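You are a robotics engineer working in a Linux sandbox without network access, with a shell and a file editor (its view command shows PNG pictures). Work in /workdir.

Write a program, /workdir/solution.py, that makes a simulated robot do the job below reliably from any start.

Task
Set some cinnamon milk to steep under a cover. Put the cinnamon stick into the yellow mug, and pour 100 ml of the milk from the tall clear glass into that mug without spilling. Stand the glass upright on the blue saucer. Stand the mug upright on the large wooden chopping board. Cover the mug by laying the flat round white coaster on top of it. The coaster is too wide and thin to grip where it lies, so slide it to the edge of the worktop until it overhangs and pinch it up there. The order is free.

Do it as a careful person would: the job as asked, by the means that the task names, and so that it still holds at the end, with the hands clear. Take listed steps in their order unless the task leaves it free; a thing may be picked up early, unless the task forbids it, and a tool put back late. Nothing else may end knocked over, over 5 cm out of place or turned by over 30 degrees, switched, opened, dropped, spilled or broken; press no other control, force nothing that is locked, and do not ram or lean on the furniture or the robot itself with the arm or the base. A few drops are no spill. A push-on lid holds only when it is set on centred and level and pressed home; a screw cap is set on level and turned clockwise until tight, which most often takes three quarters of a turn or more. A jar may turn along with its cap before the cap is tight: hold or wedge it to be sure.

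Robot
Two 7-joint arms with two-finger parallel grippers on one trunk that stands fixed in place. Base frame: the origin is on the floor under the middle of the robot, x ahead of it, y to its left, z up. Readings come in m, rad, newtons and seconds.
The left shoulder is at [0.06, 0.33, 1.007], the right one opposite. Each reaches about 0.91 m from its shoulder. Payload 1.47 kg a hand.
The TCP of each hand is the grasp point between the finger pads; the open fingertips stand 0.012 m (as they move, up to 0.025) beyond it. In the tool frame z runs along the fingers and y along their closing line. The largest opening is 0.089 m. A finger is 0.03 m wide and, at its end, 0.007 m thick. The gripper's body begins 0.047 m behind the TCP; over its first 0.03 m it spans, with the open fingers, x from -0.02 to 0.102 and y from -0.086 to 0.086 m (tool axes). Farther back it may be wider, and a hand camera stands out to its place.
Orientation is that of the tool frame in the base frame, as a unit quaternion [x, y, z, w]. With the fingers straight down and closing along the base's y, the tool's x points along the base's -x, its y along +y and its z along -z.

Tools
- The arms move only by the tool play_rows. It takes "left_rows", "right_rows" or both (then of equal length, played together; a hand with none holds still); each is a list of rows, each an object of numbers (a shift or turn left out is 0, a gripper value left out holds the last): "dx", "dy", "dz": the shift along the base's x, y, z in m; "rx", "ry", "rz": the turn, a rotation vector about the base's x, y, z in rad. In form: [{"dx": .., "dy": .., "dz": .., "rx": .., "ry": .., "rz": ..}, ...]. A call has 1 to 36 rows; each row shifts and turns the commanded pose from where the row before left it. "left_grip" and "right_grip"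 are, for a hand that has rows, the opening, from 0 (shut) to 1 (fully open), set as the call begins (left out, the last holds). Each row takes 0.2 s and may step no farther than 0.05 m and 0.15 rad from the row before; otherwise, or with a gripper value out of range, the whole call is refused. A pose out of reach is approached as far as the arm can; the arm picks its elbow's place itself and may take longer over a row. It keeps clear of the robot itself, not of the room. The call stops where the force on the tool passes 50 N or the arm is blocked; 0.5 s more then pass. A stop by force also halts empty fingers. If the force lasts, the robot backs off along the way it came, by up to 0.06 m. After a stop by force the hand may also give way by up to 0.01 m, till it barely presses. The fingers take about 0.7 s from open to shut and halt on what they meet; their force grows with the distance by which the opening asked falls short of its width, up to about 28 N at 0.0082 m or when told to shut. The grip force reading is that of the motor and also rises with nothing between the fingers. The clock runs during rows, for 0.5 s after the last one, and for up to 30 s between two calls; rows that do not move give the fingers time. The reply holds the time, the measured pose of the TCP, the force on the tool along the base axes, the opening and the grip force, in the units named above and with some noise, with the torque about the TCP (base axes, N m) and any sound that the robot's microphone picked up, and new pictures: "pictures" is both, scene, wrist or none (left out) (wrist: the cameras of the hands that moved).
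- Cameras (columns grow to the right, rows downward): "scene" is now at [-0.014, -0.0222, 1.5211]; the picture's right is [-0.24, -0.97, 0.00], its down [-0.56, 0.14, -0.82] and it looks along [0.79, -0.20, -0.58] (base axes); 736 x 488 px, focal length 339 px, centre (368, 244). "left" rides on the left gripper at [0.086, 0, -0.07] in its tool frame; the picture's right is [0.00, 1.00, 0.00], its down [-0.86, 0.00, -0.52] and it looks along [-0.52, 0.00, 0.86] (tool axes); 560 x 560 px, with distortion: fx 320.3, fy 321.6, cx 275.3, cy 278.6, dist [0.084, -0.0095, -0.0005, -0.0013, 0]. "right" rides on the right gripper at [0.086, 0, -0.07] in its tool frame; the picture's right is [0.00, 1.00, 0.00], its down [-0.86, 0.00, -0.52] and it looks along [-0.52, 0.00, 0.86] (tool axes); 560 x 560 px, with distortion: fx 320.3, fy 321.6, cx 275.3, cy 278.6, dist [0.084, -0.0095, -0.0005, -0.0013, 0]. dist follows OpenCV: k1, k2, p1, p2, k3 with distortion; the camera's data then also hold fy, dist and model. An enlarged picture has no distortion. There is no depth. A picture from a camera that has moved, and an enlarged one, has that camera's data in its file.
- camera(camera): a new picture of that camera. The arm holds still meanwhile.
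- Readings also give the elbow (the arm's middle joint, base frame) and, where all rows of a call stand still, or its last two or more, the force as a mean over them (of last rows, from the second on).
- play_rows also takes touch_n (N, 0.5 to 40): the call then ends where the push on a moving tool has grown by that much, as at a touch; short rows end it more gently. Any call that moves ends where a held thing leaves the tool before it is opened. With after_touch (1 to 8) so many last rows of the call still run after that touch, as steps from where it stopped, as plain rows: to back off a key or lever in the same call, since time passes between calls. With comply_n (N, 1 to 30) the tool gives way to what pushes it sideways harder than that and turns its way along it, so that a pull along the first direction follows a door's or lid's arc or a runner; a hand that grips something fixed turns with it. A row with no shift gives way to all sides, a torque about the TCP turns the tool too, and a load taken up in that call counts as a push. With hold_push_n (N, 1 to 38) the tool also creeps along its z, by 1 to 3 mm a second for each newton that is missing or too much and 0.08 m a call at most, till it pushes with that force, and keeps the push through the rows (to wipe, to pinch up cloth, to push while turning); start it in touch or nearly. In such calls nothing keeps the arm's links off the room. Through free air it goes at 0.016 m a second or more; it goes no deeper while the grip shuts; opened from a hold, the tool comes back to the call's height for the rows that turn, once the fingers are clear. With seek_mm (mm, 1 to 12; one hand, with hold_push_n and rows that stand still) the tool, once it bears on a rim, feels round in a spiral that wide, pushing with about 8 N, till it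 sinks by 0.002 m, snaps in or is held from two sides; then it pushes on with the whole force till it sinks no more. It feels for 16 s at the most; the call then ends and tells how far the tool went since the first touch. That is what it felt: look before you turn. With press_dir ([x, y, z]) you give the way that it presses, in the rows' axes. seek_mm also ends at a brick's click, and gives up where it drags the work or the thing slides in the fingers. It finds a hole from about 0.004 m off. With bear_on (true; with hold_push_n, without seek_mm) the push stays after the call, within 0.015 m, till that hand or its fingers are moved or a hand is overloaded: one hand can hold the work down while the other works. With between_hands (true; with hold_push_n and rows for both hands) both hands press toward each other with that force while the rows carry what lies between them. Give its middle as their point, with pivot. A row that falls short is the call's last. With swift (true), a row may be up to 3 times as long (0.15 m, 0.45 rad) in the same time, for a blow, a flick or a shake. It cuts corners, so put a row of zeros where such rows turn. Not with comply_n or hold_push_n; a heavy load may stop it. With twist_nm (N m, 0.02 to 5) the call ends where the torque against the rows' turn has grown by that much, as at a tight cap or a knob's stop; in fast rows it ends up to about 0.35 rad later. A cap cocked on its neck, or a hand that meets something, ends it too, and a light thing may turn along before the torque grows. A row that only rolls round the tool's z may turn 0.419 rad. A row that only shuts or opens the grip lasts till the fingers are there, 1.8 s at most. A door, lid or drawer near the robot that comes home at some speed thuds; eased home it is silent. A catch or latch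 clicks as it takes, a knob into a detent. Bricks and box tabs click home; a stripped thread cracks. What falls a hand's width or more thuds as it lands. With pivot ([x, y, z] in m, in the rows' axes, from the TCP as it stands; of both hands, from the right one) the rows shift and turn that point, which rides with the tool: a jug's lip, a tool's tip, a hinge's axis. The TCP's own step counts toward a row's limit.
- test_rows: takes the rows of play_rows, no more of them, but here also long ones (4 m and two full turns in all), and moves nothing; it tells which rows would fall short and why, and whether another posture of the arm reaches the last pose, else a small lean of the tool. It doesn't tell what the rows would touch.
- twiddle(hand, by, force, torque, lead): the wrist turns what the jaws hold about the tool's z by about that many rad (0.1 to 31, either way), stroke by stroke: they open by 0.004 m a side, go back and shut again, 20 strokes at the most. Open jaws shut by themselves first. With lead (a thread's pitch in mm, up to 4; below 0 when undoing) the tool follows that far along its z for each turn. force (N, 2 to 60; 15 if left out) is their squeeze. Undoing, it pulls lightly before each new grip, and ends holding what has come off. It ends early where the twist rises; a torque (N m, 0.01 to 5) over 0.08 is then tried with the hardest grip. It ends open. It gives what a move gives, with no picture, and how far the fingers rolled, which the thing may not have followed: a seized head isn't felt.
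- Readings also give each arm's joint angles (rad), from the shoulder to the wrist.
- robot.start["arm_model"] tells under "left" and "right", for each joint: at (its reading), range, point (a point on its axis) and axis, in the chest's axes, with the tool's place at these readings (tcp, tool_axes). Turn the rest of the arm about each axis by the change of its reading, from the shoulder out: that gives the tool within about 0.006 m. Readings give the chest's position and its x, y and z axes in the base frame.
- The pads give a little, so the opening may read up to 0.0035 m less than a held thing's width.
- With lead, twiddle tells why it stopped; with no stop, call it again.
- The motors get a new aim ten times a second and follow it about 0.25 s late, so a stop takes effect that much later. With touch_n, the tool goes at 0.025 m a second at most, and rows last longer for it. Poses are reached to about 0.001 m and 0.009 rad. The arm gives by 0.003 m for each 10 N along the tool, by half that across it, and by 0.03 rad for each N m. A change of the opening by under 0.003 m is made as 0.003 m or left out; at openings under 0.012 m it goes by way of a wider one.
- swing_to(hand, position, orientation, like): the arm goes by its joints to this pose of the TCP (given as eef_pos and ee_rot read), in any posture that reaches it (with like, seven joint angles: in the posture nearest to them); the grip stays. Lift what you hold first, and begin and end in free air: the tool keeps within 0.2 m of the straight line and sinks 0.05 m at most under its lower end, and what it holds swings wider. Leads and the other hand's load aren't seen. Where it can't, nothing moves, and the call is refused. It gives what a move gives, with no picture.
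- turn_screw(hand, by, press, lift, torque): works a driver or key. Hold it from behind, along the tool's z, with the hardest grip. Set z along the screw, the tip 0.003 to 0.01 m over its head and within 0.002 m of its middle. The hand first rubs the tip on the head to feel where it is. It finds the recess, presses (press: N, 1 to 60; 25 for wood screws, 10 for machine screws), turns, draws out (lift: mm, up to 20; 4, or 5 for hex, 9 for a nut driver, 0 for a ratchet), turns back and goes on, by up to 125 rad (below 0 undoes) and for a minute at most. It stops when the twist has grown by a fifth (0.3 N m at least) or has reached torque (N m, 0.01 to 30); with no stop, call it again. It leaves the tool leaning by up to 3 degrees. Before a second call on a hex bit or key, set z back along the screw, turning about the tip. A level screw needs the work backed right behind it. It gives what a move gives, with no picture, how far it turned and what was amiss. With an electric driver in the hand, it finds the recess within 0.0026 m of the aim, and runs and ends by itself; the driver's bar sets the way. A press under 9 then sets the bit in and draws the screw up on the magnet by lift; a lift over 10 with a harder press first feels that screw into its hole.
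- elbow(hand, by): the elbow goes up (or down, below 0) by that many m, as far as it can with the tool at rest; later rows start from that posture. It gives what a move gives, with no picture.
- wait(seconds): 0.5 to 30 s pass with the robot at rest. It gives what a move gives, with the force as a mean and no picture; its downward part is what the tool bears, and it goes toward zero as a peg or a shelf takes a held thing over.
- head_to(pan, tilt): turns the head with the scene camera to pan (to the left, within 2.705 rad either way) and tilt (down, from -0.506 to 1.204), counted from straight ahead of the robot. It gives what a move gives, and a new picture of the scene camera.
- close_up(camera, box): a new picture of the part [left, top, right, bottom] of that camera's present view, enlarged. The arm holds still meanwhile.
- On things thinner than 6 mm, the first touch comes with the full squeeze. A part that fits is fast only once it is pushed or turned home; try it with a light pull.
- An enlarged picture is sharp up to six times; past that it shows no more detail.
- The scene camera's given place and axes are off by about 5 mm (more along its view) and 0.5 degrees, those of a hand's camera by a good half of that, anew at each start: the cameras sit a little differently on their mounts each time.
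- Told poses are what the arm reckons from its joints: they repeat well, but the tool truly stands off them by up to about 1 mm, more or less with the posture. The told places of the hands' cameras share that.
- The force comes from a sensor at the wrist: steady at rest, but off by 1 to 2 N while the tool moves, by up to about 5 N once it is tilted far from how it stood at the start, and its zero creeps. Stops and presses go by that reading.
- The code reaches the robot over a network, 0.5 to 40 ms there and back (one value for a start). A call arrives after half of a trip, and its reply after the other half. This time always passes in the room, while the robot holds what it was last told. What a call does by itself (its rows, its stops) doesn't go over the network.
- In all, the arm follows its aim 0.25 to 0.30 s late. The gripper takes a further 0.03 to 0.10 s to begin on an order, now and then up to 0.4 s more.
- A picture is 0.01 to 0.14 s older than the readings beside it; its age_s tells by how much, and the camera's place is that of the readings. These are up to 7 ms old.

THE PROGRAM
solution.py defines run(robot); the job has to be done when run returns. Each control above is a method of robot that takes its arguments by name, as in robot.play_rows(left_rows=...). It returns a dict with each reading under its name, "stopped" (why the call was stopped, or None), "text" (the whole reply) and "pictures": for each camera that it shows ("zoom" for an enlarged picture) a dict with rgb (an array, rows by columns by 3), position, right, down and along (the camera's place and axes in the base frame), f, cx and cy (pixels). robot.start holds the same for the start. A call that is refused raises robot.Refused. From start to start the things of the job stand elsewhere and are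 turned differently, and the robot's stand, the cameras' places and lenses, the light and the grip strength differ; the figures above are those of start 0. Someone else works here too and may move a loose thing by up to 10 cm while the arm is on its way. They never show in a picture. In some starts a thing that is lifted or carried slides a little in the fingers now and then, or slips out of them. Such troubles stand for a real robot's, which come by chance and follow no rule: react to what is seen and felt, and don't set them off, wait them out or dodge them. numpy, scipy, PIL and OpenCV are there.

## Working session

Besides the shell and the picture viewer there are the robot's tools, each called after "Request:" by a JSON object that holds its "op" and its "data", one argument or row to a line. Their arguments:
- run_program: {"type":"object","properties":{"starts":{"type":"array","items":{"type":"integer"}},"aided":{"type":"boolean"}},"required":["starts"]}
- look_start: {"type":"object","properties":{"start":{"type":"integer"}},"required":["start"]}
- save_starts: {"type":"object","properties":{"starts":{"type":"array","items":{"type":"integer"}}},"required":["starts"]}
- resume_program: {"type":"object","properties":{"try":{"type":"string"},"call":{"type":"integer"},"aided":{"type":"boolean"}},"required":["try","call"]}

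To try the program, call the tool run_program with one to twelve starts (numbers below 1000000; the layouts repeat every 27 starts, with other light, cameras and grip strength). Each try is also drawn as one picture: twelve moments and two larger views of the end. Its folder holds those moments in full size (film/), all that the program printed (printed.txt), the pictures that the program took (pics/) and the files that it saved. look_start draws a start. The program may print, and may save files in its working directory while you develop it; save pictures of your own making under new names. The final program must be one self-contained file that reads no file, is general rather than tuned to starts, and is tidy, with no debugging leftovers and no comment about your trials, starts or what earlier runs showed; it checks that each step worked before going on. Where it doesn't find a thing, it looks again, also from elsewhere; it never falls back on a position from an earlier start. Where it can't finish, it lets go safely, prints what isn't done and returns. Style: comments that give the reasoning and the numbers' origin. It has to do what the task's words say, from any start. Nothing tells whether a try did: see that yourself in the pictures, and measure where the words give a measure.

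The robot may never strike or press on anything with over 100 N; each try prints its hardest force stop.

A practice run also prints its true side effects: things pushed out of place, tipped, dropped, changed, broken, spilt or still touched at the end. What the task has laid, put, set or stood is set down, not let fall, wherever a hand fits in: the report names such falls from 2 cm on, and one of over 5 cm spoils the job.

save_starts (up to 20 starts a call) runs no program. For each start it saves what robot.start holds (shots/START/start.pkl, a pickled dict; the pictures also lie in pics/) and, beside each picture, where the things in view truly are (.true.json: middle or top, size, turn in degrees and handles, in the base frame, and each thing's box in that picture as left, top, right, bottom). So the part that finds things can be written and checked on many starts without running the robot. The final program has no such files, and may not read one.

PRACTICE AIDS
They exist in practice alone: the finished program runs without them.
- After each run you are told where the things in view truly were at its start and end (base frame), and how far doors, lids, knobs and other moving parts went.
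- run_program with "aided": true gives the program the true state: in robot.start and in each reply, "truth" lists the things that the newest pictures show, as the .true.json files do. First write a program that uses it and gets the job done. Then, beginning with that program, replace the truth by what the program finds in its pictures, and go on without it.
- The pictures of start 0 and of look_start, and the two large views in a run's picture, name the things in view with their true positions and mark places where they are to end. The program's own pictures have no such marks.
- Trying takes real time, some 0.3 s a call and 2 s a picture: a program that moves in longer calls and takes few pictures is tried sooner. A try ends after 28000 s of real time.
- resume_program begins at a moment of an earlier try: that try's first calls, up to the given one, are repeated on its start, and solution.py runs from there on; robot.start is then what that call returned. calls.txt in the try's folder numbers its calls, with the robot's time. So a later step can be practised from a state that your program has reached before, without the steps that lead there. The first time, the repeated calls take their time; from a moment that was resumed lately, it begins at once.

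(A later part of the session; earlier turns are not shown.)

```bash
cd /workdir; cat src/a_head.py src/b_geometry.py src/c_plan.py
```

```text
"""Cinnamon milk, set to steep under a cover.

The mug goes onto the board first, while it is empty. Then the stick goes in, 100 ml of milk are
poured, the glass is stood on the saucer, and the coaster is slid to the edge, pinched and laid on.

The head camera finds the things to about a centimetre, a hand camera again just before each is
used. Moves are chosen by a search over grips and arm postures against a model of the worktop.
Lengths are in m, angles in rad, volumes in ml, and places in the base frame.
"""
from collections import namedtuple
from functools import partial

import cv2
import numpy as np
from scipy.optimize import least_squares
from scipy.spatial.transform import Rotation

DEG = np.pi / 180
UP = np.array([0.0, 0.0, 1.0])
HANDS = ("left", "right")
DOSE = 100.0

# The sizes of the kitchen's things, as measured in enlarged pictures.
TOP, TOP_THICKNESS, TOP_WIDTH = 0.91, 0.028, 1.18       # the worktop
BOARD_SIZE, BOARD_HEIGHT = (0.45, 0.32), 0.018
MUG_HEIGHT, MUG_RADIUS, MUG_INNER, MUG_FLOOR = 0.092, 0.041, 0.0355, 0.006
HANDLE_REACH, HANDLE_LOW, HANDLE_HIGH = 0.076, 0.012, 0.081
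HANDLE_LINE = ((0.050, 0.074), (0.060, 0.074), (0.068, 0.068), (0.070, 0.056), (0.069, 0.044),
               (0.065, 0.033), (0.058, 0.025), (0.049, 0.020))     # its middle, as (reach, height)
GLASS_HEIGHT, GLASS_FOOT_RADIUS, GLASS_RADIUS = 0.140, 0.027, 0.032
GLASS_FLOOR, GLASS_BORE = 0.010, (0.025, 0.030)    # inner radius at the floor and at the rim
GLASS_SOLE, GLASS_LIP = 0.0255, 0.0285          # radii of the lines that its foot and rim show
SAUCER_RADIUS, SAUCER_HEIGHT, SAUCER_WELL = 0.065, 0.018, 0.005
COASTER_RADIUS, COASTER_HEIGHT = 0.066, 0.007
STICK_LENGTH, STICK_WIDTH, STICK_HEIGHT = 0.080, 0.012, 0.010

HEAD = np.array([0.0, 0.0, 1.51])               # about where the head's camera is
OPEN = 0.089                                    # the jaws' widest opening


class Trouble(Exception):
    """A step did not go as planned; it may be tried again after a fresh look."""


class NoWay(Trouble):
    """Neither arm can begin a step as things stand; nothing has been moved."""


# ---------------------------------------------------------------------------------------------
# Geometry and kinematics
# ---------------------------------------------------------------------------------------------

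def heading(angle):
    return np.array([np.cos(angle), np.sin(angle), 0.0])


def bearing(vector):
    return float(np.arctan2(vector[1], vector[0]))


def flat(vectors):
    """Length of the level part of a vector, or of many."""
    return np.hypot(vectors[..., 0], vectors[..., 1])


def at_height(point, z):
    return np.array([point[0], point[1], z])


def turn(vector):
    """Rotation matrices of rotation vectors."""
    return Rotation.from_rotvec(vector).as_matrix()


def turn_between(start, end):
    """Rotation vectors, about the base's axes, that carry one orientation into another."""
    return Rotation.from_matrix(end @ np.swapaxes(start, -1, -2)).as_rotvec()


def tool_frame(azimuth, pitch, roll=0.0):
    """Fingers pointing along an azimuth, pitched down; with no roll the camera is on top."""
    z = heading(azimuth) * np.cos(pitch) - UP * np.sin(pitch)
    y = heading(azimuth - np.pi / 2)
    return turn(z * roll) @ np.column_stack([np.cross(y, z), y, z])


def circle(radius, z, count):
    angles = np.linspace(0, 2 * np.pi, count, endpoint=False)
    return np.column_stack([radius * np.cos(angles), radius * np.sin(angles), np.full(count, z)])


class Arm:
    """Kinematics of one arm from the robot's own model, for many postures at once."""

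    def __init__(self, start, hand):
        model = start["arm_model"][hand]
        chest, chest_axes = np.array(start["chest position"]), np.array(start["chest axes"])
        axes = np.array(model["axis"]) @ chest_axes
        self.axes = axes / np.linalg.norm(axes, axis=1, keepdims=True)
        self.points = np.array(model["point"]) @ chest_axes + chest
        self.tcp = np.array(model["tcp"]) @ chest_axes + chest
        self.frame = (np.array(model["tool_axes"]) @ chest_axes).T
        self.readings = np.array(model["at"])
        self.low, self.high = np.array(model["range"]).T
        self.shoulder = self.points[1]
        self.sense = np.sign(self.axes[0, 2])       # the left arm's first joint turns clockwise
        self.skews = [np.cross(np.eye(3), axis) for axis in self.axes]

    def forward(self, joints):
        """Tool places and frames, joint points and joint axes for postures of shape (n, 7)."""
        angles = (joints - self.readings)[:, :, None, None]
        sines, versines = np.sin(angles), 1 - np.cos(angles)
        rotation = np.broadcast_to(np.eye(3), (len(joints), 3, 3))
        point = np.broadcast_to(self.points[0], (len(joints), 3))
        links = np.diff(np.vstack([self.points, self.tcp]), axis=0)
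        points, axes = [], []
        for j, skew in enumerate(self.skews):
            points.append(point)
            axes.append(rotation @ self.axes[j])
            rotation = rotation @ (np.eye(3) + sines[:, j] * skew + versines[:, j] * (skew @ skew))
            point = point + rotation @ links[j]
        return point, rotation @ self.frame, np.stack(points, 1), np.stack(axes, 1)

    def approach(self, joints, places, frames, rounds, damping=1e-5):
        """Least joint motion toward tool poses, which is how play_rows steers the arm.

        Returns the postures, the error left, and how far each is from a singular posture.
        """
        for remaining in range(rounds, -1, -1):
            place, frame, points, axes = self.forward(joints)
            error = np.hstack([places - place, np.cross(frame, frames, axis=1).sum(2) / 2])
            jacobian = np.concatenate([np.cross(axes, place[:, None] - points), axes], 2)
            gram = np.swapaxes(jacobian, 1, 2) @ jacobian
            if remaining:
                pull = np.linalg.solve(gram + damping * np.eye(6), error[..., None])
                step = (jacobian @ pull)[..., 0]
                step /= np.maximum(1, np.abs(step).max(1, keepdims=True) / 0.6)
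                joints = np.clip(joints + step, self.low, self.high)
        reversed_frame = (frame * frames).sum((1, 2)) < 0
        miss = np.abs(error).max(1) + reversed_frame
        return joints, miss, np.sqrt(np.abs(np.linalg.det(gram)))

    def postures(self, places, frames):
        """Distinct postures for each tool pose, as (index of the pose, joints)."""
        # Seeds: the elbow above the arm's line or to either side of it, times the wrist's bends.
        seeds = np.array([[swivel, 0.3, -1.4 * swivel, 1.7, twist, bend, roll]
                          for swivel in (-0.7, 0.0, 0.7)
                          for twist, bend in ((0, 1.2), (0, -0.9), (2.0, 1.2), (-2.0, 1.2))
                          for roll in (-1.6, 1.6)])
        index = np.repeat(np.arange(len(places)), len(seeds))
        joints = np.tile(seeds, (len(places), 1))
        wrists = (places - 0.25 * frames[:, :, 2] - self.shoulder)[index]
        joints[:, 0] += self.sense * np.arctan2(wrists[:, 1], wrists[:, 0])
        joints, _, _ = self.approach(joints, places[index], frames[index], 14, damping=5e-3)
        joints, miss, _ = self.approach(joints, places[index], frames[index], 4)
        reached = miss < 1e-3
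        index, joints = index[reached], joints[reached]
        _, first = np.unique(np.column_stack([index, np.round(joints / 0.6)]), axis=0,
                             return_index=True)
        return index[first], joints[first]


# ---------------------------------------------------------------------------------------------
# Clearance and the search for moves
# ---------------------------------------------------------------------------------------------

# One straight move of the tool. "load" holds the spheres of a carried thing in the tool frame;
# "touch" lists the (part, obstacle) pairs that are meant to meet, with part "all" for the hand.
Leg = namedtuple("Leg", "place frame width load touch", defaults=(None, ()))

# A way to do one stage of a step: its legs, how much it is disliked, and what it has settled.
Option = namedtuple("Option", "legs cost choice")

# A planned run of stages: "first" and "last" are postures, "choice" is all that has been settled,
# and "stages" holds, for each stage, its legs and what had been settled with it.
Plan = namedtuple("Plan", "hand first last stages cost choice")

Prism = namedtuple("Prism", "x y yaw half_x half_y radius low high")


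def post(place, radius, low, high):
    return Prism(place[0], place[1], 0.0, 0.0, 0.0, radius, low, high)


def spheres(points, radius):
    points = np.reshape(points, (-1, 3))
    return np.column_stack([points, np.broadcast_to(radius, len(points))])


def fingertip(width):
    """How far the fingertips stand beyond the TCP; the linkage swings them out as it shuts."""
    return float(np.interp(width, (0.0, 0.025, 0.061, OPEN), (0.025, 0.024, 0.020, 0.012)))


def finger_spheres(width):
    tip, half = fingertip(width), width / 2
    return np.array([[x, side * (half + out), tip - back, radius]
                     for x in (-0.010, 0.010) for side in (-1, 1)
                     for out, back, radius in ((0.003, 0.004, 0.005), (0.006, 0.022, 0.007))])


def palm_spheres(width):
    """Knuckles, body, the boss under it, camera and wrist housing, from pictures and touches."""
    widths = (0.008, 0.025, 0.061, OPEN)
    out = np.interp(width, widths, (0.056, 0.064, 0.078, 0.086)) - 0.014
    back = np.interp(width, widths, (-0.043, -0.047, -0.058, -0.070))
    paired = [(0, width / 2 + 0.012, fingertip(width) - 0.045, 0.014), (0, out, back, 0.016),
              (0, 0.045, -0.09, 0.016), (0.004, 0.026, -0.071, 0.026), (0, 0.018, -0.115, 0.036),
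              (-0.041, 0.004, -0.097, 0.016)]
    return np.array([(x, side * y, z, r) for x, y, z, r in paired for side in (-1, 1)]
                    + [(0.095, 0, -0.083, 0.022), (0.065, 0, -0.105, 0.014), (0, 0, -0.16, 0.040),
                       (0, 0, -0.21, 0.045), (0, 0, -0.27, 0.047)])


def arm_spheres(arm, points, axes):
    """Upper arm, elbow, the plate that joins its outer end to the forearm, forearm and wrist."""
    elbow, wrist, side = points[:, 3], points[:, 5], -arm.sense * axes[:, 3]
    forearm = axes[:, 4] * np.sign((axes[:, 4] * (wrist - elbow)).sum(1, keepdims=True))
    stub = wrist - 0.25 * forearm
    balls = (((points[:, 1] + 2 * points[:, 2]) / 3, 0.08), (elbow - 0.015 * side, 0.07),
             (elbow + 0.06 * side, 0.065), ((elbow + stub) / 2 + 0.08 * side, 0.055),
             (stub + 0.065 * side, 0.055), (stub, 0.06), (wrist - 0.17 * forearm, 0.055),
             (wrist - 0.09 * forearm, 0.065), (wrist + 0.04 * axes[:, 5], 0.05),
             (wrist - 0.04 * axes[:, 5], 0.05))
    return np.stack([centre for centre, _ in balls], 1), np.array([radius for _, radius in balls])


def gaps(prisms, centres, radii):
    """Distance from spheres (n, m) to upright prisms with round corners (k): shape (n, m, k)."""
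    x, y, yaw, half_x, half_y, radius, low, high = np.array(prisms, np.float32).T
    centres = centres.astype(np.float32)[..., None]
    dx, dy, z = centres[..., 0, :] - x, centres[..., 1, :] - y, centres[..., 2, :]
    a = np.abs(dx * np.cos(yaw) + dy * np.sin(yaw)) - half_x
    b = np.abs(dy * np.cos(yaw) - dx * np.sin(yaw)) - half_y
    side = np.maximum(np.sqrt(np.maximum(a, 0) ** 2 + np.maximum(b, 0) ** 2) - radius, 0)
    over = np.maximum(np.maximum(low - z, z - high), 0)
    return np.sqrt(side * side + over * over) - np.asarray(radii, np.float32)[..., None]


class Planner:
    """Beam search over the stages of a step, for one arm among given obstacles."""

    # Least clearance. Fingers and loads pass close by design; the arm's model is the roughest.
    MARGINS = {"fingers": 0.003, "load": 0.003, "palm": 0.003, "arm": 0.010}
    ROOMY = 0.03            # more clearance than this earns nothing: twice the head camera's error
    LIMIT_MARGIN = 0.07     # rad that every joint stays inside its range

    def __init__(self, hand, arm, obstacles, leeway=0.0):
        self.hand, self.arm, self.leeway = hand, arm, leeway      # leeway is taken off the margins
        self.names, self.prisms = list(obstacles), list(obstacles.values())

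    def clearance(self, joints, width, loads=None, touch=()):
        """The clearance to spare in each posture."""
        place, frame, points, axes = self.arm.forward(joints)
        parts = {"fingers": finger_spheres(width), "palm": palm_spheres(width)}
        if loads is not None:
            parts["load"] = loads
        centres = {part: place[:, None] + balls[..., :3] @ np.swapaxes(frame, 1, 2)
                   for part, balls in parts.items()}
        radii = {part: balls[..., 3] for part, balls in parts.items()}
        centres["arm"], radii["arm"] = arm_spheres(self.arm, points, axes)
        spare = np.ones(len(joints))
        for part, balls in centres.items():
            skipped = {name for who, name in touch if who == part or (who == "all" and part != "arm")}
            if part == "arm":
                skipped.add(self.hand + " base")
            # Only obstacles near the cloud of all these spheres need the exact test.
            low, high = balls.min((0, 1)), balls.max((0, 1))
            near = gaps(self.prisms, (low + high)[None, None] / 2,
                        np.linalg.norm(high - low) / 2 + radii[part].max())[0, 0] < 2 * self.ROOMY
            prisms = [p for p, name, close in zip(self.prisms, self.names, near)
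                      if close and name not in skipped]
            if prisms:
                least = gaps(prisms, balls, radii[part]).min((1, 2))
                spare = np.minimum(spare, least - self.MARGINS[part] + self.leeway)
        # The hand against its own upper arm, and the wrist against the column it stands on.
        own = np.linalg.norm(centres["palm"] - centres["arm"][:, :1], axis=2) - radii["palm"] - 0.08
        column = gaps([self.prisms[self.names.index(self.hand + " base")]], centres["arm"][:, 6:],
                      radii["arm"][6:])
        return np.minimum(spare, np.minimum(own.min(1), column.min((1, 2))))

    def swings_clear(self, starts, ends):
        """Which straight ways in joint space keep 0.015 of clearance, or gain it out of a tighter end."""
        # A step of 0.06 rad moves the hand by 0.05 at most, which is less than any thing's width.
        postures = np.linspace(starts, ends, int(np.abs(ends - starts).max() / 0.06) + 2)
        spare = self.clearance(postures.reshape(-1, 7), OPEN).reshape(len(postures), -1)
        gained = [spare[end] + 0.05 * np.abs(postures - postures[end]).max(2) for end in (0, -1)]
        return np.all(spare > np.minimum(0.015, np.minimum(*gained)) - 0.001, axis=0)

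    def swing_way(self, start, end):
        """Postures through which the arm swings clear: straight, else by the shortest detour, or None."""
        if self.swings_clear(start[None], end[None])[0]:
            return [end]
        # In a detour each joint is at its own share of the way, and up to 0.5 rad astray.
        shares, strays = np.random.default_rng(0).uniform(0, 1, (2, 400, 7))
        vias = np.clip(start + shares * (end - start) + strays - 0.5, self.arm.low + 0.2, self.arm.high - 0.2)
        vias = vias[self.clearance(vias, OPEN) > 2 * self.ROOMY]
        vias = vias[np.argsort(np.linalg.norm(vias - start, axis=1) + np.linalg.norm(vias - end, axis=1))]
        for first in range(0, len(vias), 20):
            some = vias[first:first + 20]
            clear = self.swings_clear(start, some) & self.swings_clear(some, end)
            if clear.any():
                return [some[clear][0], end]
        return None

    def follow(self, joints, options):
        """Run each option's legs from its posture. Returns end postures and costs (inf: no way)."""
        joints, cost = joints.copy(), np.zeros(len(joints))
        for number, model in enumerate(options[0].legs):
            alive = np.flatnonzero(np.isfinite(cost))
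            if not len(alive):
                break
            legs = [options[i].legs[number] for i in alive]
            loads = None if model.load is None else np.array([leg.load for leg in legs])
            place, frame, _, _ = self.arm.forward(joints[alive])
            shift = np.array([leg.place for leg in legs]) - place
            spin = turn_between(frame, np.array([leg.frame for leg in legs]))
            # Steps of 3 cm or 0.17 rad are too short to jump over any of the things.
            size = np.maximum(np.linalg.norm(shift, axis=1) / 0.03, np.linalg.norm(spin, axis=1) / 0.17)
            counts = np.maximum(1, np.ceil(size))
            worst = np.zeros(len(alive))
            for step in range(1, int(counts.max()) + 1):
                on = np.flatnonzero((step <= counts) & np.isfinite(worst))
                if not len(on):
                    break
                share, before = (step / counts[on])[:, None], joints[alive[on]]
                after, miss, agility = self.arm.approach(
                    before, place[on] + share * shift[on], turn(share * spin[on]) @ frame[on], 3)
                joints[alive[on]] = after
                spare = self.clearance(after, model.width, None if loads is None else loads[on],
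                                       model.touch)
                limit = np.minimum(after - self.arm.low, self.arm.high - after).min(1)
                travel = np.abs(after - before).max(1)
                # Agility is about 0.1 in the open and 0 with the arm stretched or axes in line.
                unease = (np.maximum(0, 1 - spare / self.ROOMY) ** 2 + np.maximum(0, 1 - limit / 0.4) ** 2
                          + 2 * np.maximum(0, 1 - agility / 0.04) ** 2)
                unease[(miss > 1e-3) | (spare < 0) | (limit < self.LIMIT_MARGIN) | (travel > 0.5)
                       | (agility < 0.008)] = np.inf
                worst[on] = np.maximum(worst[on], unease)
                cost[alive[on]] += 0.03 * travel
            cost[alive] += worst * min(1.0, 3 / len(options[0].legs))
        return joints, cost

    def extend(self, plans, stage, breadth):
        """Try every option of the next stage on every plan, and keep the best."""
        offers = {id(plan.choice): plan.choice for plan in plans}
        offers = {key: stage(self.hand, choice) for key, choice in offers.items()}
        pairs = [(plan, option) for plan in plans for option in offers[id(plan.choice)]]
        if not pairs:
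            return []
        lasts, costs = self.follow(np.array([plan.last for plan, _ in pairs]), [o for _, o in pairs])
        costs += [plan.cost + option.cost for plan, option in pairs]
        return self.best([(plan, option, last, cost) for (plan, option), last, cost
                          in zip(pairs, lasts, costs) if np.isfinite(cost)], breadth)

    @staticmethod
    def best(results, breadth):
        """The cheapest, with at most four postures for an option, so that the beam stays varied."""
        kept, choices, counts = [], {}, {}
        for plan, option, last, cost in sorted(results, key=lambda result: result[3]):
            key = id(option)
            counts[key] = counts.get(key, 0) + 1
            if counts[key] <= 4 and len(kept) < breadth:
                choice = choices.setdefault(key, {**plan.choice, **option.choice})
                kept.append(Plan(plan.hand, plan.first, last, plan.stages + [(option.legs, choice)],
                                 cost, choice))
        return kept

    def search(self, stages, joints, choice, free, breadth):
        """Plans for all stages, best first.

        They begin in the present posture or, if free, in any posture at the first leg's pose.
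        """
        if free:
            options = stages[0](self.hand, choice)
            if not options:
                return []
            index, firsts = self.arm.postures(np.array([o.legs[0].place for o in options]),
                                              np.array([o.legs[0].frame for o in options]))
            if not len(index):
                return []
            lasts, costs = self.follow(firsts, [options[i] for i in index])
            costs += 0.05 * np.abs(firsts - joints).max(1) + [options[i].cost for i in index]
            plans = self.best([(Plan(self.hand, first, first, [], 0.0, choice), options[i], last, cost)
                               for i, first, last, cost in zip(index, firsts, lasts, costs)
                               if np.isfinite(cost)], breadth)
        else:
            plans = self.extend([Plan(self.hand, joints, joints, [], 0.0, choice)], stages[0], breadth)
        for stage in stages[1:]:
            plans = self.extend(plans, stage, breadth)
        return plans
```

```bash
cd /workdir; cat src/d_moves.py
```

```text
# ---------------------------------------------------------------------------------------------
# The scene, and the ways in which each stage of the job can be done
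# ---------------------------------------------------------------------------------------------

# "foot" is the middle of a thing's underside; "yaw" points along the stick or to the handle.
Thing = namedtuple("Thing", "foot yaw")

# A held thing's foot and axes in the tool frame, and its outline as spheres in its own axes.
Grip = namedtuple("Grip", "foot frame outline")

# Where a hand's swings begin and end: they may sink 0.05, and the glass is 0.14 tall.
HIGH = TOP + 0.25

# Side grips, as (pitch of the fingers, height of the TCP, how far it stops short of the axis, cost).
# Each is as low as the palm, 0.047 behind the TCP, allows: the more of a vessel stands above the
# pads, the further it can slide before it is lost, and the flatter the fingers, the more does.
SIDE_GRIPS = {"mug": ((12 * DEG, 0.048, 0.007, 0.0), (20 * DEG, 0.055, 0.008, 1.0),
                      (30 * DEG, 0.060, 0.008, 1.6), (45 * DEG, 0.070, 0.005, 3.2),
                      (62 * DEG, 0.066, 0.005, 3.2)),
              "glass": ((20 * DEG, 0.070, 0.005, 0.0), (26 * DEG, 0.075, 0.007, 0.3))}
WIDTHS = {"mug": 0.080, "glass": 0.059, "stick": STICK_WIDTH, "coaster": COASTER_HEIGHT}
STAND_OFF = 0.085       # from here the open fingertips are 0.03 clear of the mug
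CARRY = 0.035           # vessels are carried low, just over the board and saucer, in case they slip

STICK_OPENING = 0.036   # leaves 0.012 to either side of the stick
STICK_END = 0.014       # the stick is held this far from its end, so that the rest can hang down
FINGER_HALF = 0.015     # half the width of a finger

OVERHANG_DEPTH = 0.024  # the coaster's middle stays this far on the worktop: 0.042 overhangs
PINCH_OPENING = 0.04
PINCH_RADIUS = MUG_RADIUS + 0.005   # the lower fingertip has to stay outside the mug's rim

MOST_TILT = 88 * DEG    # the glass is all but empty there


def fan(middle, reach, step):
    """Angles to both sides of a middle one, each with a small cost for its distance from it."""
    count = int(round(reach / step))
    return [(middle + k * step, 0.15 * (k * step) ** 2) for k in range(-count, count + 1)]


def outline(name, yaw=0.0):
    """A thing's outline as spheres about its foot; yaw turns the mug's handle."""
    if name == "mug":
        handle = [heading(yaw) * (HANDLE_REACH - 0.012) + UP * z for z in (0.025, 0.047, 0.069)]
        return np.vstack([spheres(circle(MUG_RADIUS, 0, 10), 0), spheres(handle, 0.012),
                          spheres(UP * MUG_HEIGHT / 2, MUG_RADIUS),
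                          spheres(circle(MUG_RADIUS, MUG_HEIGHT, 10), 0)])
    if name == "glass":
        return np.vstack([spheres(circle(GLASS_FOOT_RADIUS, 0, 8), 0),
                          spheres(np.outer((0.03, 0.055, 0.08, 0.108), UP), (0.028, 0.029, 0.030, 0.031)),
                          spheres(circle(GLASS_RADIUS, GLASS_HEIGHT, 8), 0)])
    if name == "coaster":
        return spheres(circle(COASTER_RADIUS, 0, 14), 0)
    return spheres([(x, 0, STICK_HEIGHT / 2) for x in (-0.035, 0, 0.035)], STICK_HEIGHT / 2)


def grip_on(foot, axes, shape, place, frame):
    """The grip of a tool at (place, frame) on a thing at (foot, axes)."""
    return Grip((foot - place) @ frame, frame.T @ axes, shape)


def slip(before, after):
    """How far a held thing has slid and turned between two grips."""
    return np.linalg.norm([after.foot - before.foot, turn_between(before.frame, after.frame)], axis=1)


def carrying(grip, foot, axes, width, touch=()):
    """The leg that brings a held thing to a foot and axes."""
    frame = axes @ grip.frame.T
    load = spheres(grip.outline[:, :3] @ grip.frame.T + grip.foot, grip.outline[:, 3])
    return Leg(foot - frame @ grip.foot, frame, width, load, touch)


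class Scene:
    """What is known of the worktop and the things on it."""

    def __init__(self, facing, edge):
        self.facing, self.edge = facing, edge       # the front edge: its inward bearing and distance
        self.inward, self.leftward = heading(facing), heading(facing + np.pi / 2)
        self.middle = 0.0           # where along that edge the worktop's middle is, to about 0.05
        self.things = {}
        self.missing = set()        # things that were searched for in vain; they stay as obstacles
        self.spiced = False         # whether the stick is in the mug
        self.filled = None          # the milk that the glass held at first
        self.milk = None            # and what it holds now

    def knows(self, *names):
        return all(name in self.things and name not in self.missing for name in names)

    def spice(self):
        self.spiced = True
        self.things.pop("stick", None)

    def poured(self):
        """A pour is true to about 3 ml, so 5 ml short is not topped up; an empty glass gives no more."""
        return self.filled is not None and self.milk < max(self.filled - DOSE + 5, 10)

    def covered(self):
        return "coaster" in self.things and self.things["coaster"].foot[2] > TOP + MUG_HEIGHT / 2

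    def depth(self, point):
        """How far a point lies behind the front edge."""
        return float(np.dot(point, self.inward)) - self.edge

    def spot(self, along, depth):
        """The point of the worktop at a place along its edge and a depth behind it."""
        return self.leftward * along + self.inward * (self.edge + depth) + UP * TOP

    def within_ends(self, points, margin):
        return np.abs(points @ self.leftward - self.middle) < TOP_WIDTH / 2 - margin

    def on_board(self, points, margin):
        """Whether points lie over the board, at least a margin from its edges."""
        if "board" not in self.things:
            return np.zeros(points.shape[:-1], bool)
        foot, yaw = self.things["board"]
        offsets = np.abs((points - foot) @ turn(UP * yaw))[..., :2]
        return np.all(offsets < np.array(BOARD_SIZE) / 2 - margin, axis=-1)

    def ground(self, name, points):
        """The heights at which a thing rests if its middle is over these points."""
        heights = TOP + BOARD_HEIGHT * (self.on_board(points, 0.0) & (name != "board"))
        for upper, lower, reach, rise in (("coaster", "mug", MUG_RADIUS, MUG_HEIGHT),
                                          ("glass", "saucer", 0.03, SAUCER_WELL)):
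            if name == upper and lower in self.things:
                foot = self.things[lower].foot
                heights = np.where(flat(points - foot) < reach, foot[2] + rise, heights)
        return heights

    def free_spots(self, name, around):
        """The nearest level, free places for a vessel, 0.04 apart, as (foot, cost)."""
        radius = MUG_RADIUS if name == "mug" else GLASS_RADIUS
        points = around + np.vstack([circle(reach, 0, 24) for reach in np.arange(0, 0.3, 0.01)])
        on_board = self.on_board(points, radius)
        points[:, 2] = TOP + BOARD_HEIGHT * on_board
        level = on_board | self.within_ends(points, 0.12) & ~self.on_board(points, -radius - 0.01)
        others = [prism for other, prism in self.obstacles().items()
                  if other in self.things and other not in (name, "board")]
        free = gaps(others, points[:, None], radius + 0.015).min((1, 2)) > 0
        spots = []
        for point in points[level & free]:
            if self.depth(point) > 0.06 and all(flat(point - spot) > 0.04 for spot in spots):
                spots.append(point)
        return [(spot, 10 * flat(spot - around)) for spot in spots[:12]]

    def slab(self, near, far, high):
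        middle = self.inward * (self.edge + (near + far) / 2)
        return Prism(middle[0], middle[1], self.facing, (far - near) / 2, 2.0, 0.0, 0.0, high)

    def obstacles(self):
        # Whatever stands behind the job's things is kept clear of as one block, and so is the
        # far side of the aisle, which is 0.97 wide.
        behind = max([0.3] + [self.depth(thing.foot) for name, thing in self.things.items()
                              if name != "board"]) + 0.09
        found = {"worktop": self.slab(0.0, 2.0, TOP), "behind": self.slab(behind, 2.0, TOP + 0.12),
                 "aisle": self.slab(-2.0, -0.9, 2.5)}
        for name, (foot, yaw) in self.things.items():
            x, y, z = foot
            if name == "board":
                found[name] = Prism(x, y, yaw, BOARD_SIZE[0] / 2, BOARD_SIZE[1] / 2, 0, z, z + BOARD_HEIGHT)
            elif name == "stick":
                found[name] = Prism(x, y, yaw, STICK_LENGTH / 2, STICK_WIDTH / 2, 0, z, z + STICK_HEIGHT)
            else:
                radius, height = {"mug": (MUG_RADIUS, MUG_HEIGHT), "glass": (GLASS_RADIUS, GLASS_HEIGHT),
                                  "saucer": (SAUCER_RADIUS, SAUCER_HEIGHT),
                                  "coaster": (COASTER_RADIUS, COASTER_HEIGHT)}[name]
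                found[name] = post(foot, radius, z, z + height)
            if name == "mug":
                x, y, _ = foot + heading(yaw) * (HANDLE_REACH - 0.02)
                found["handle"] = Prism(x, y, yaw, 0.013, 0.0, 0.007, z + HANDLE_LOW, z + HANDLE_HIGH)
        return found


class Moves:
    """Stages for the planner. Each lists its options, given the hand and the choices so far."""

    def __init__(self, scene, arms):
        self.scene, self.arms = scene, arms

    def outward(self, hand, point):
        """The bearing from a shoulder to a point, along which the arm reaches best."""
        return bearing(point - self.arms[hand].shoulder)

    def overhead(self, hand, place, frame, width, **extras):
        """The leg to high over a place, drawn in to where the wrist is at most 0.58 from the shoulder."""
        wrist = at_height(place, HIGH) - 0.25 * frame[:, 2] - self.arms[hand].shoulder
        excess = max(0.0, flat(wrist) - np.sqrt(0.58 ** 2 - wrist[2] ** 2))
        return Leg(at_height(place, HIGH) - heading(bearing(wrist)) * min(excess, 0.2), frame, width, **extras)

    def afresh(self, failed, stage, hand, choice):
        """A stage's options; those within 20 degrees of an orientation that has failed are less liked."""
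        def repeats(frame):
            return sum(np.linalg.norm(turn_between(other, frame)) < 20 * DEG for other in failed)

        return [option._replace(cost=option.cost + 0.4 * repeats(option.legs[-1].frame))
                for option in stage(hand, choice)]

    def look_out(self, point, hand, choice):
        """High over the worktop, where the camera looks steeply at a point or as near to it as can be."""
        options = []
        for aside in (0.0, 0.12, -0.12, 0.3, -0.3, 0.5, -0.5):
            aim = at_height(point, HIGH + 0.02) + self.scene.leftward * aside
            for azimuth, cost in fan(self.outward(hand, aim), 30 * DEG, 30 * DEG):
                leg = Leg(aim - heading(azimuth) * 0.17, tool_frame(azimuth, 35 * DEG), OPEN)
                options.append(Option([leg], cost + 10 * abs(aside), {}))
        return options

    def routes(self, start, end):
        """Ways for a held thing's foot, as (three waypoints, cost): low, round either side, or over."""
        low, middle = max(TOP + CARRY, end[2] + 0.017), (start + end) / 2
        if flat(end - start) < 0.025:
            return [([at_height(point, max(start[2], end[2] + 0.017)) for point in (start, middle, end)], 0.0)]
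        # The way round the front stays over the worktop, so that what slips does not go to the floor.
        front = middle - self.scene.inward * np.clip(self.scene.depth(middle) - 0.05, 0.0, 0.13)
        routes = []
        for via, z, cost in ((middle, low, 0.0), (front, low, 0.25), (middle + 0.09 * self.scene.inward, low, 0.3),
                             (middle, TOP + GLASS_HEIGHT + 0.03, 1.2)):
            # Passing over the saucer is less liked, since a vessel that slid lower would take it along.
            if "saucer" in self.scene.things:
                spans = flat(np.linspace((start, via), (via, end), 20) - self.scene.things["saucer"].foot)
                cost += 0.5 * (spans.min() < SAUCER_RADIUS + MUG_RADIUS)
            routes.append(([at_height(point, z) for point in (start, via, end)], cost))
        return routes

    def carry(self, name, choice, waypoints, azimuth):
        """Legs that take the held thing, upright, through waypoints and round to an azimuth."""
        gone = (("all", name),) + ((("all", "handle"),) if name == "mug" else ())
        swept = (azimuth - choice["azimuth"] + np.pi) % (2 * np.pi) - np.pi
        return [carrying(choice["grip"], point, turn(UP * (choice["azimuth"] + share * swept)),
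                         choice["width"], gone + ((("load", "worktop"), ("load", "board"), ("load", "saucer"))
                                                  if share == 0 else ()))
                for point, share in zip(waypoints, (0, 0.5, 1))]

    # ----- the mug and the glass -----

    def side_pose(self, name, choice):
        """The tool's pose when it grips a vessel."""
        place = (self.scene.things[name].foot + UP * choice["height"]
                 - heading(choice["azimuth"]) * choice["short"])
        return place, tool_frame(choice["azimuth"], choice["pitch"])

    def reach_vessel(self, name, hand, choice):
        """From high up to a place before the vessel from which the hand's camera sees all of it."""
        options = []
        for azimuth, cost in fan(self.outward(hand, self.scene.things[name].foot), 75 * DEG, 15 * DEG):
            for pitch, height, short, grip_cost in SIDE_GRIPS[name]:
                settled = {"azimuth": azimuth, "pitch": pitch, "height": height, "short": short}
                place, frame = self.side_pose(name, settled)
                near = place - heading(azimuth) * STAND_OFF + UP * 0.04
                options.append(Option([self.overhead(hand, near, frame, OPEN), Leg(near, frame, OPEN)],
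                                      cost + grip_cost, settled))
        return options

    def take_vessel(self, name, hand, choice):
        """Level with the grip, then straight in, so that the pads slide along the round wall."""
        foot, yaw = self.scene.things[name]
        azimuth = choice["azimuth"]
        place, frame = self.side_pose(name, choice)
        grip = grip_on(foot, turn(UP * azimuth), outline(name, yaw - azimuth), place, frame)
        legs = [Leg(place - heading(azimuth) * STAND_OFF, frame, OPEN),
                Leg(place, frame, OPEN, touch=(("all", name),))]
        return [Option(legs, 0.0, {"grip": grip, "foot": foot, "width": WIDTHS[name],
                                   "handle": yaw - azimuth})]

    def put_vessel(self, name, spots, hand, choice):
        """Carry a vessel to one of the spots, given as (foot, cost), and stand it there."""
        options = []
        for spot, spot_cost in spots:
            for azimuth, cost in fan(self.outward(hand, spot), 60 * DEG, 20 * DEG) + [(choice["azimuth"], 0.0)]:
                for waypoints, route_cost in self.routes(choice["foot"], spot):
< truncated lines 272-283 >
...     gone = (("all", name), ("all", "handle")) if name == "mug" else (("all", name),)
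        return [Option([Leg(back, leg.frame, OPEN, touch=gone),
                        self.overhead(hand, back, leg.frame, OPEN, touch=gone)], 0.0, {})]

    def board_spots(self):
        """Places on the board, with the mug's wall at least 0.065 from its edges."""
        foot, yaw = self.scene.things["board"]
        spots = [foot + UP * BOARD_HEIGHT + heading(yaw) * along + heading(yaw + np.pi / 2) * across
                 for along in (-0.10, -0.06, 0.06, 0.10) for across in (-0.05, 0.0, 0.05)]
        # Everything else is brought to the mug, so it should be near the arm that reaches the
        # glass; with its fingers steeply down, as for the stick, an arm works well out to 0.65.
        glass = self.scene.things.get("glass", self.scene.things["mug"]).foot
        shoulder = min((arm.shoulder for arm in self.arms.values()),
                       key=lambda point: flat(point - glass) + 2 * flat(point - foot))
        costs = [8 * max(0.0, flat(spot - shoulder) - 0.65) + 2 * flat(spot - foot) for spot in spots]
        return sorted(zip(spots, costs), key=lambda pair: pair[1])[:3]

    def saucer_spots(self):
        return [(self.scene.things["saucer"].foot + UP * SAUCER_WELL, 0.0)]

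    # ----- pouring -----

    def tipped(self, choice, tilt):
        """The leg that holds the glass at a tilt, with its lip over the mug and its wall off the rim."""
        mug = self.scene.things["mug"].foot
        toward = heading(choice["azimuth"] + choice["slant"])
        slope = tilt + np.arctan2(GLASS_RADIUS - GLASS_FOOT_RADIUS, GLASS_HEIGHT)
        # The wall keeps 0.012 from the rim, more while the glass is still upright. The lip ends
        # 0.008 short of the mug's axis, since the stream leaves it with some speed.
        gap, lip = np.interp(tilt, (0, 30 * DEG), (0.025, 0.012)), -0.008
        rise = min(0.075, (gap + (lip + MUG_RADIUS) * np.cos(slope)) / np.sin(slope))
        if slope < np.pi / 4:
            lip = min(lip, (rise * np.sin(slope) - gap) / np.cos(slope) - MUG_RADIUS)
        axes = turn(np.cross(UP, toward) * tilt) @ turn(UP * choice["azimuth"])
        foot = (mug + toward * lip + UP * (MUG_HEIGHT + rise)
                - axes @ (heading(choice["slant"]) * GLASS_RADIUS + UP * GLASS_HEIGHT))
        return carrying(choice["grip"], foot, axes, choice["width"], (("all", "glass"), ("load", "mug")))

    def bring_glass(self, hand, choice):
        """Carry the glass to the mug's side.

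        It will be tipped slantwise: straight sideways the palm would bear on the mug's rim, and
        straight ahead the wrist would have to climb high over it.
        """
        options = []
        for azimuth, cost in fan(self.outward(hand, self.scene.things["mug"].foot), 60 * DEG, 20 * DEG):
            for slant, slant_cost in ((45, 0.0), (-45, 0.0), (28, 0.2), (-28, 0.2), (58, 0.2), (-58, 0.2)):
                settled = {**choice, "azimuth": azimuth, "slant": slant * DEG}
                stance = self.tipped(settled, 0.0)
                settled["foot"] = foot = stance.place + stance.frame @ choice["grip"].foot
                for waypoints, route_cost in self.routes(choice["foot"], foot - UP * 0.017):
                    legs = self.carry("glass", choice, waypoints, azimuth)
                    legs.append(stance._replace(touch=legs[-1].touch))
                    options.append(Option(legs, cost + slant_cost + route_cost, settled))
        return options

    def tip_glass(self, hand, choice):
        """All the way over and back."""
        tilts = (15 * DEG, 30 * DEG, 50 * DEG, 70 * DEG, MOST_TILT, 60 * DEG, 30 * DEG, 0.0)
        return [Option([self.tipped(choice, tilt) for tilt in tilts], 0.0, {})]

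    # ----- the stick -----

    def stick_pose(self, choice):
        """The tool's pose with the lowest corner of its pads on the worktop beside the stick."""
        corner = self.scene.things["stick"].foot - heading(choice["azimuth"]) * (STICK_LENGTH / 2 - STICK_END)
        place = corner + tool_frame(choice["azimuth"], choice["pitch"]) @ (FINGER_HALF, 0, -fingertip(STICK_WIDTH))
        return place, tool_frame(choice["azimuth"], choice["pitch"], choice["roll"])

    def reach_stick(self, hand, choice):
        """The fingers slope along the stick, over one of its ends."""
        options = []
        for end in (0.0, np.pi):
            for pitch, cost in ((42, 0.0), (52, 0.1), (62, 0.3), (75, 0.6), (87, 0.8)):
                for roll in (0.0, np.pi):
                    settled = {"azimuth": self.scene.things["stick"].yaw + end, "pitch": pitch * DEG, "roll": roll}
                    place, frame = self.stick_pose(settled)
                    near = place + UP * 0.06 - heading(settled["azimuth"]) * 0.02
                    options.append(Option([self.overhead(hand, near, frame, STICK_OPENING),
                                           Leg(near, frame, STICK_OPENING)], cost + 0.05 * roll, settled))
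        return options

    def take_stick(self, hand, choice):
        foot, yaw = self.scene.things["stick"]
        azimuth = yaw if np.cos(yaw - choice["azimuth"]) > 0 else yaw + np.pi
        place, frame = self.stick_pose({**choice, "azimuth": azimuth})
        grip = grip_on(foot, turn(UP * azimuth), outline("stick"), place, frame)
        touch = (("all", "stick"), ("fingers", "worktop"), ("fingers", "board"), ("load", "worktop"),
                 ("load", "board"))
        lifted = foot + UP * 0.04
        legs = [Leg(place + UP * 0.025, frame, STICK_OPENING), Leg(place, frame, STICK_OPENING, touch=touch),
                carrying(grip, lifted, turn(UP * azimuth), STICK_WIDTH, touch)]
        raised = self.overhead(hand, place, frame, STICK_WIDTH, load=legs[-1].load, touch=touch)
        return [Option(legs + [raised], 0.0, {"grip": grip, "azimuth": azimuth})]

    def stick_in_mug(self, choice):
        """Legs to over the mug and into it, with the hand rolled over so that the stick hangs down."""
        grip, pitch = choice["grip"], choice["drop pitch"]
        frame = tool_frame(choice["drop azimuth"], pitch, choice["roll"] + np.pi)
        axes = frame @ grip.frame
        held = grip.foot + grip.frame @ (STICK_END - STICK_LENGTH / 2, 0, 0)
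        # The held end goes 0.02 past the mug's axis and the free end to 0.005 over its floor,
        # unless the fingers' lower edge would then come within 0.007 of the near rim.
        past, rim = 0.02, np.sqrt(MUG_INNER ** 2 - 0.021 ** 2)
        clear = MUG_HEIGHT + (2 * FINGER_HALF + 0.007 - (past + rim) * np.sin(pitch)) / np.cos(pitch)
        height = max(MUG_FLOOR + 0.005 - axes[2, 0] * (STICK_LENGTH - STICK_END), clear)
        point = heading(choice["drop azimuth"]) * past + UP * height
        foot = self.scene.things["mug"].foot + point + frame @ (grip.foot - held)
        # On the way in, the free end starts over the mug's axis, in case the stick has turned.
        free = point + axes[:, 0] * (STICK_LENGTH - STICK_END)
        gone = (("all", "stick"),)
        return [carrying(grip, foot + at_height(-free, 0.11), axes, STICK_WIDTH, gone),
                carrying(grip, foot, axes, STICK_WIDTH, gone + (("fingers", "mug"), ("load", "mug"),
                                                                ("load", "board")))]

    def bring_stick(self, hand, choice):
        options = []
        for azimuth, cost in fan(self.outward(hand, self.scene.things["mug"].foot), 150 * DEG, 30 * DEG):
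            for pitch, pitch_cost in ((72, 0.0), (62, 0.1), (52, 0.3), (40, 0.5), (30, 0.7)):
                # The stick has to hang within 28 degrees of upright to fit the mug's bore.
                if 88 * DEG < pitch * DEG + choice["pitch"] < 118 * DEG:
                    settled = {**choice, "drop azimuth": azimuth, "drop pitch": pitch * DEG}
                    over = self.stick_in_mug(settled)[0]
                    turned = self.overhead(hand, over.place, over.frame, STICK_WIDTH, load=over.load, touch=over.touch)
                    options.append(Option([turned, over], 0.2 * cost + pitch_cost, settled))
        return options

    def put_stick(self, hand, choice):
        over, inside = self.stick_in_mug(choice)
        out = Leg(inside.place + UP * 0.07, inside.frame, 0.02, touch=inside.touch)
        return [Option([over, inside, out, self.overhead(hand, out.place, out.frame, 0.02)], 0.0, {})]

    # ----- the coaster -----

    def reach_coaster(self, hand, choice):
        """Shut fingers over the coaster's middle."""
        foot, options = self.scene.things["coaster"].foot, []
        for azimuth, cost in fan(self.outward(hand, foot), 80 * DEG, 40 * DEG):
            for pitch, pitch_cost in ((90, 0.0), (70, 0.3), (50, 0.6)):
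                frame = tool_frame(azimuth, pitch * DEG)
                near = foot + UP * 0.15 - heading(azimuth) * 0.09 * np.cos(pitch * DEG)
                options.append(Option([self.overhead(hand, near, frame, 0.0), Leg(near, frame, 0.0)],
                                      cost + pitch_cost, {"frame": frame}))
        return options

    def slide_coaster(self, ends, hand, choice):
        """Press on its middle and draw it to one of the ends, given as (place along the edge, cost)."""
        foot, frame, options = self.scene.things["coaster"].foot, choice["frame"], []
        lowest = frame @ (-FINGER_HALF if frame[2, 0] > 0.05 else 0.0, 0, fingertip(0.0))
        place = foot + UP * COASTER_HEIGHT - lowest
        # It may brush past the board, whose place is only known to 0.015, so it is drawn smaller.
        grip = grip_on(foot, np.eye(3), spheres(circle(COASTER_RADIUS - 0.015, 0, 14), 0), place, frame)
        touch = (("all", "coaster"), ("fingers", "worktop"), ("load", "worktop"))
        if foot[2] > TOP:
            touch += (("fingers", "board"), ("load", "board"))
        for along, cost in ends:
            end = self.scene.spot(along, OVERHANG_DEPTH)
            drawn = carrying(grip, end, np.eye(3), 0.0, touch)
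            options.append(Option([Leg(place + UP * 0.015, frame, 0.0), Leg(place, frame, 0.0, touch=touch), drawn,
                                   Leg(drawn.place + UP * 0.03, frame, 0.0, touch=touch),
                                   self.overhead(hand, drawn.place, frame, 0.0)], cost, {"foot": end}))
        return options

    def pinch_pose(self, choice):
        frame = tool_frame(choice["azimuth"], 0.0, choice["roll"])
        place = (self.scene.things["coaster"].foot + UP * COASTER_HEIGHT / 2
                 - frame[:, 2] * (PINCH_RADIUS + fingertip(COASTER_HEIGHT)))
        return place, frame

    def reach_overhang(self, hand, choice):
        """Level fingers, one over the other, before the overhang and high enough to look at it."""
        options = []
        # A coaster that lies askew on the mug is pinched again, from wherever it stands out.
        for azimuth, cost in (fan(self.outward(hand, self.scene.things["mug"].foot), 90 * DEG, 15 * DEG)
                              if self.scene.covered() else fan(self.scene.facing, 30 * DEG, 10 * DEG)):
            for roll in (-np.pi / 2, np.pi / 2):
                settled = {"azimuth": azimuth, "roll": roll}
                place, frame = self.pinch_pose(settled)
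                near = place - frame[:, 2] * 0.04 + UP * 0.10
                options.append(Option([self.overhead(hand, near, frame, PINCH_OPENING),
                                       Leg(near, frame, PINCH_OPENING)], cost, settled))
        return options

    def pinch_coaster(self, hand, choice):
        foot = self.scene.things["coaster"].foot
        place, frame = self.pinch_pose(choice)
        axes = turn(UP * choice["azimuth"])
        grip = grip_on(foot, axes, outline("coaster"), place, frame)
        touch = (("all", "coaster"), ("load", "worktop"), ("load", "mug"))
        # The hand goes up and a little back, to take the lower knuckle round the edge.
        lifted = foot - frame[:, 2] * 0.01 + UP * 0.09
        legs = [Leg(place - frame[:, 2] * 0.04, frame, PINCH_OPENING),
                Leg(place, frame, PINCH_OPENING, touch=touch), carrying(grip, lifted, axes, COASTER_HEIGHT, touch)]
        return [Option(legs, 0.0, {"grip": grip, "foot": lifted})]

    def bring_coaster(self, hand, choice):
        """To just before the mug, and high enough for the camera to see its rim."""
        mug, options = self.scene.things["mug"], []
        rim = mug.foot + UP * MUG_HEIGHT
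        for azimuth, cost in fan(self.outward(hand, rim), 75 * DEG, 15 * DEG):
            # The lower finger opens to below the top of the handle, so it has to pass beside it.
            if np.cos(mug.yaw - azimuth) < -np.cos(30 * DEG):
                continue
            for rise, rise_cost in ((0.075, 0.0), (0.04, 0.3), (0.11, 0.3)):
                before = rim - heading(azimuth) * 0.05 + UP * rise
                start = at_height(choice["foot"], before[2])
                legs = self.carry("coaster", {**choice, "width": COASTER_HEIGHT},
                                  (start, (start + before) / 2, before), azimuth)
                options.append(Option(legs, cost + rise_cost, {"azimuth": azimuth}))
        return options

    def lay_coaster(self, hand, choice):
        """Down onto the rim, then straight back from under it, and up."""
        rim, axes = self.scene.things["mug"].foot + UP * MUG_HEIGHT, turn(UP * choice["azimuth"])
        touch = (("all", "coaster"), ("load", "mug"), ("fingers", "mug"), ("fingers", "handle"))
        over, laid = (carrying(choice["grip"], rim + UP * rise, axes, COASTER_HEIGHT, touch)
                      for rise in (0.025, 0.0))
        back = laid.place - laid.frame[:, 2] * 0.06
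        return [Option([over, laid, Leg(back, laid.frame, 0.025, touch=touch),
                        self.overhead(hand, back, laid.frame, 0.025, touch=touch)], 0.0, {})]


def parked(arm, hand, scene):
    """A folded posture, 66 degrees to the side: out of the head's view, yet clear of the aisle."""
    side = 1 if hand == "left" else -1
    return np.array([arm.sense * (scene.facing + side * 66 * DEG), -0.3, 0.0, 1.8, 0.0, 1.45, 0.0])


def robot_obstacles(arms, hand, other_joints):
    """The robot's own stand, head and arm bases, and the other arm where it rests."""
    found = {"stand": Prism(0.0, 0.0, 0.0, 0.22, 0.45, 0.0, 0.0, 0.76),
             "neck": post((-0.05, 0.0), 0.06, 0.7, 1.6), "head": post((-0.02, 0.0), 0.11, 1.38, 1.65)}
    for name, arm in arms.items():
        found[name + " base"] = post(arm.shoulder, 0.075 if name == hand else 0.11, 0.7, 1.08)
        if name != hand:
            place, _, points, _ = arm.forward(other_joints[None])
            for label, point in (("elbow", points[0, 3]), ("wrist", points[0, 5]), ("hand", place[0])):
                found["other " + label] = post(point, 0.12, point[2] - 0.12, point[2] + 0.12)
    return found
```

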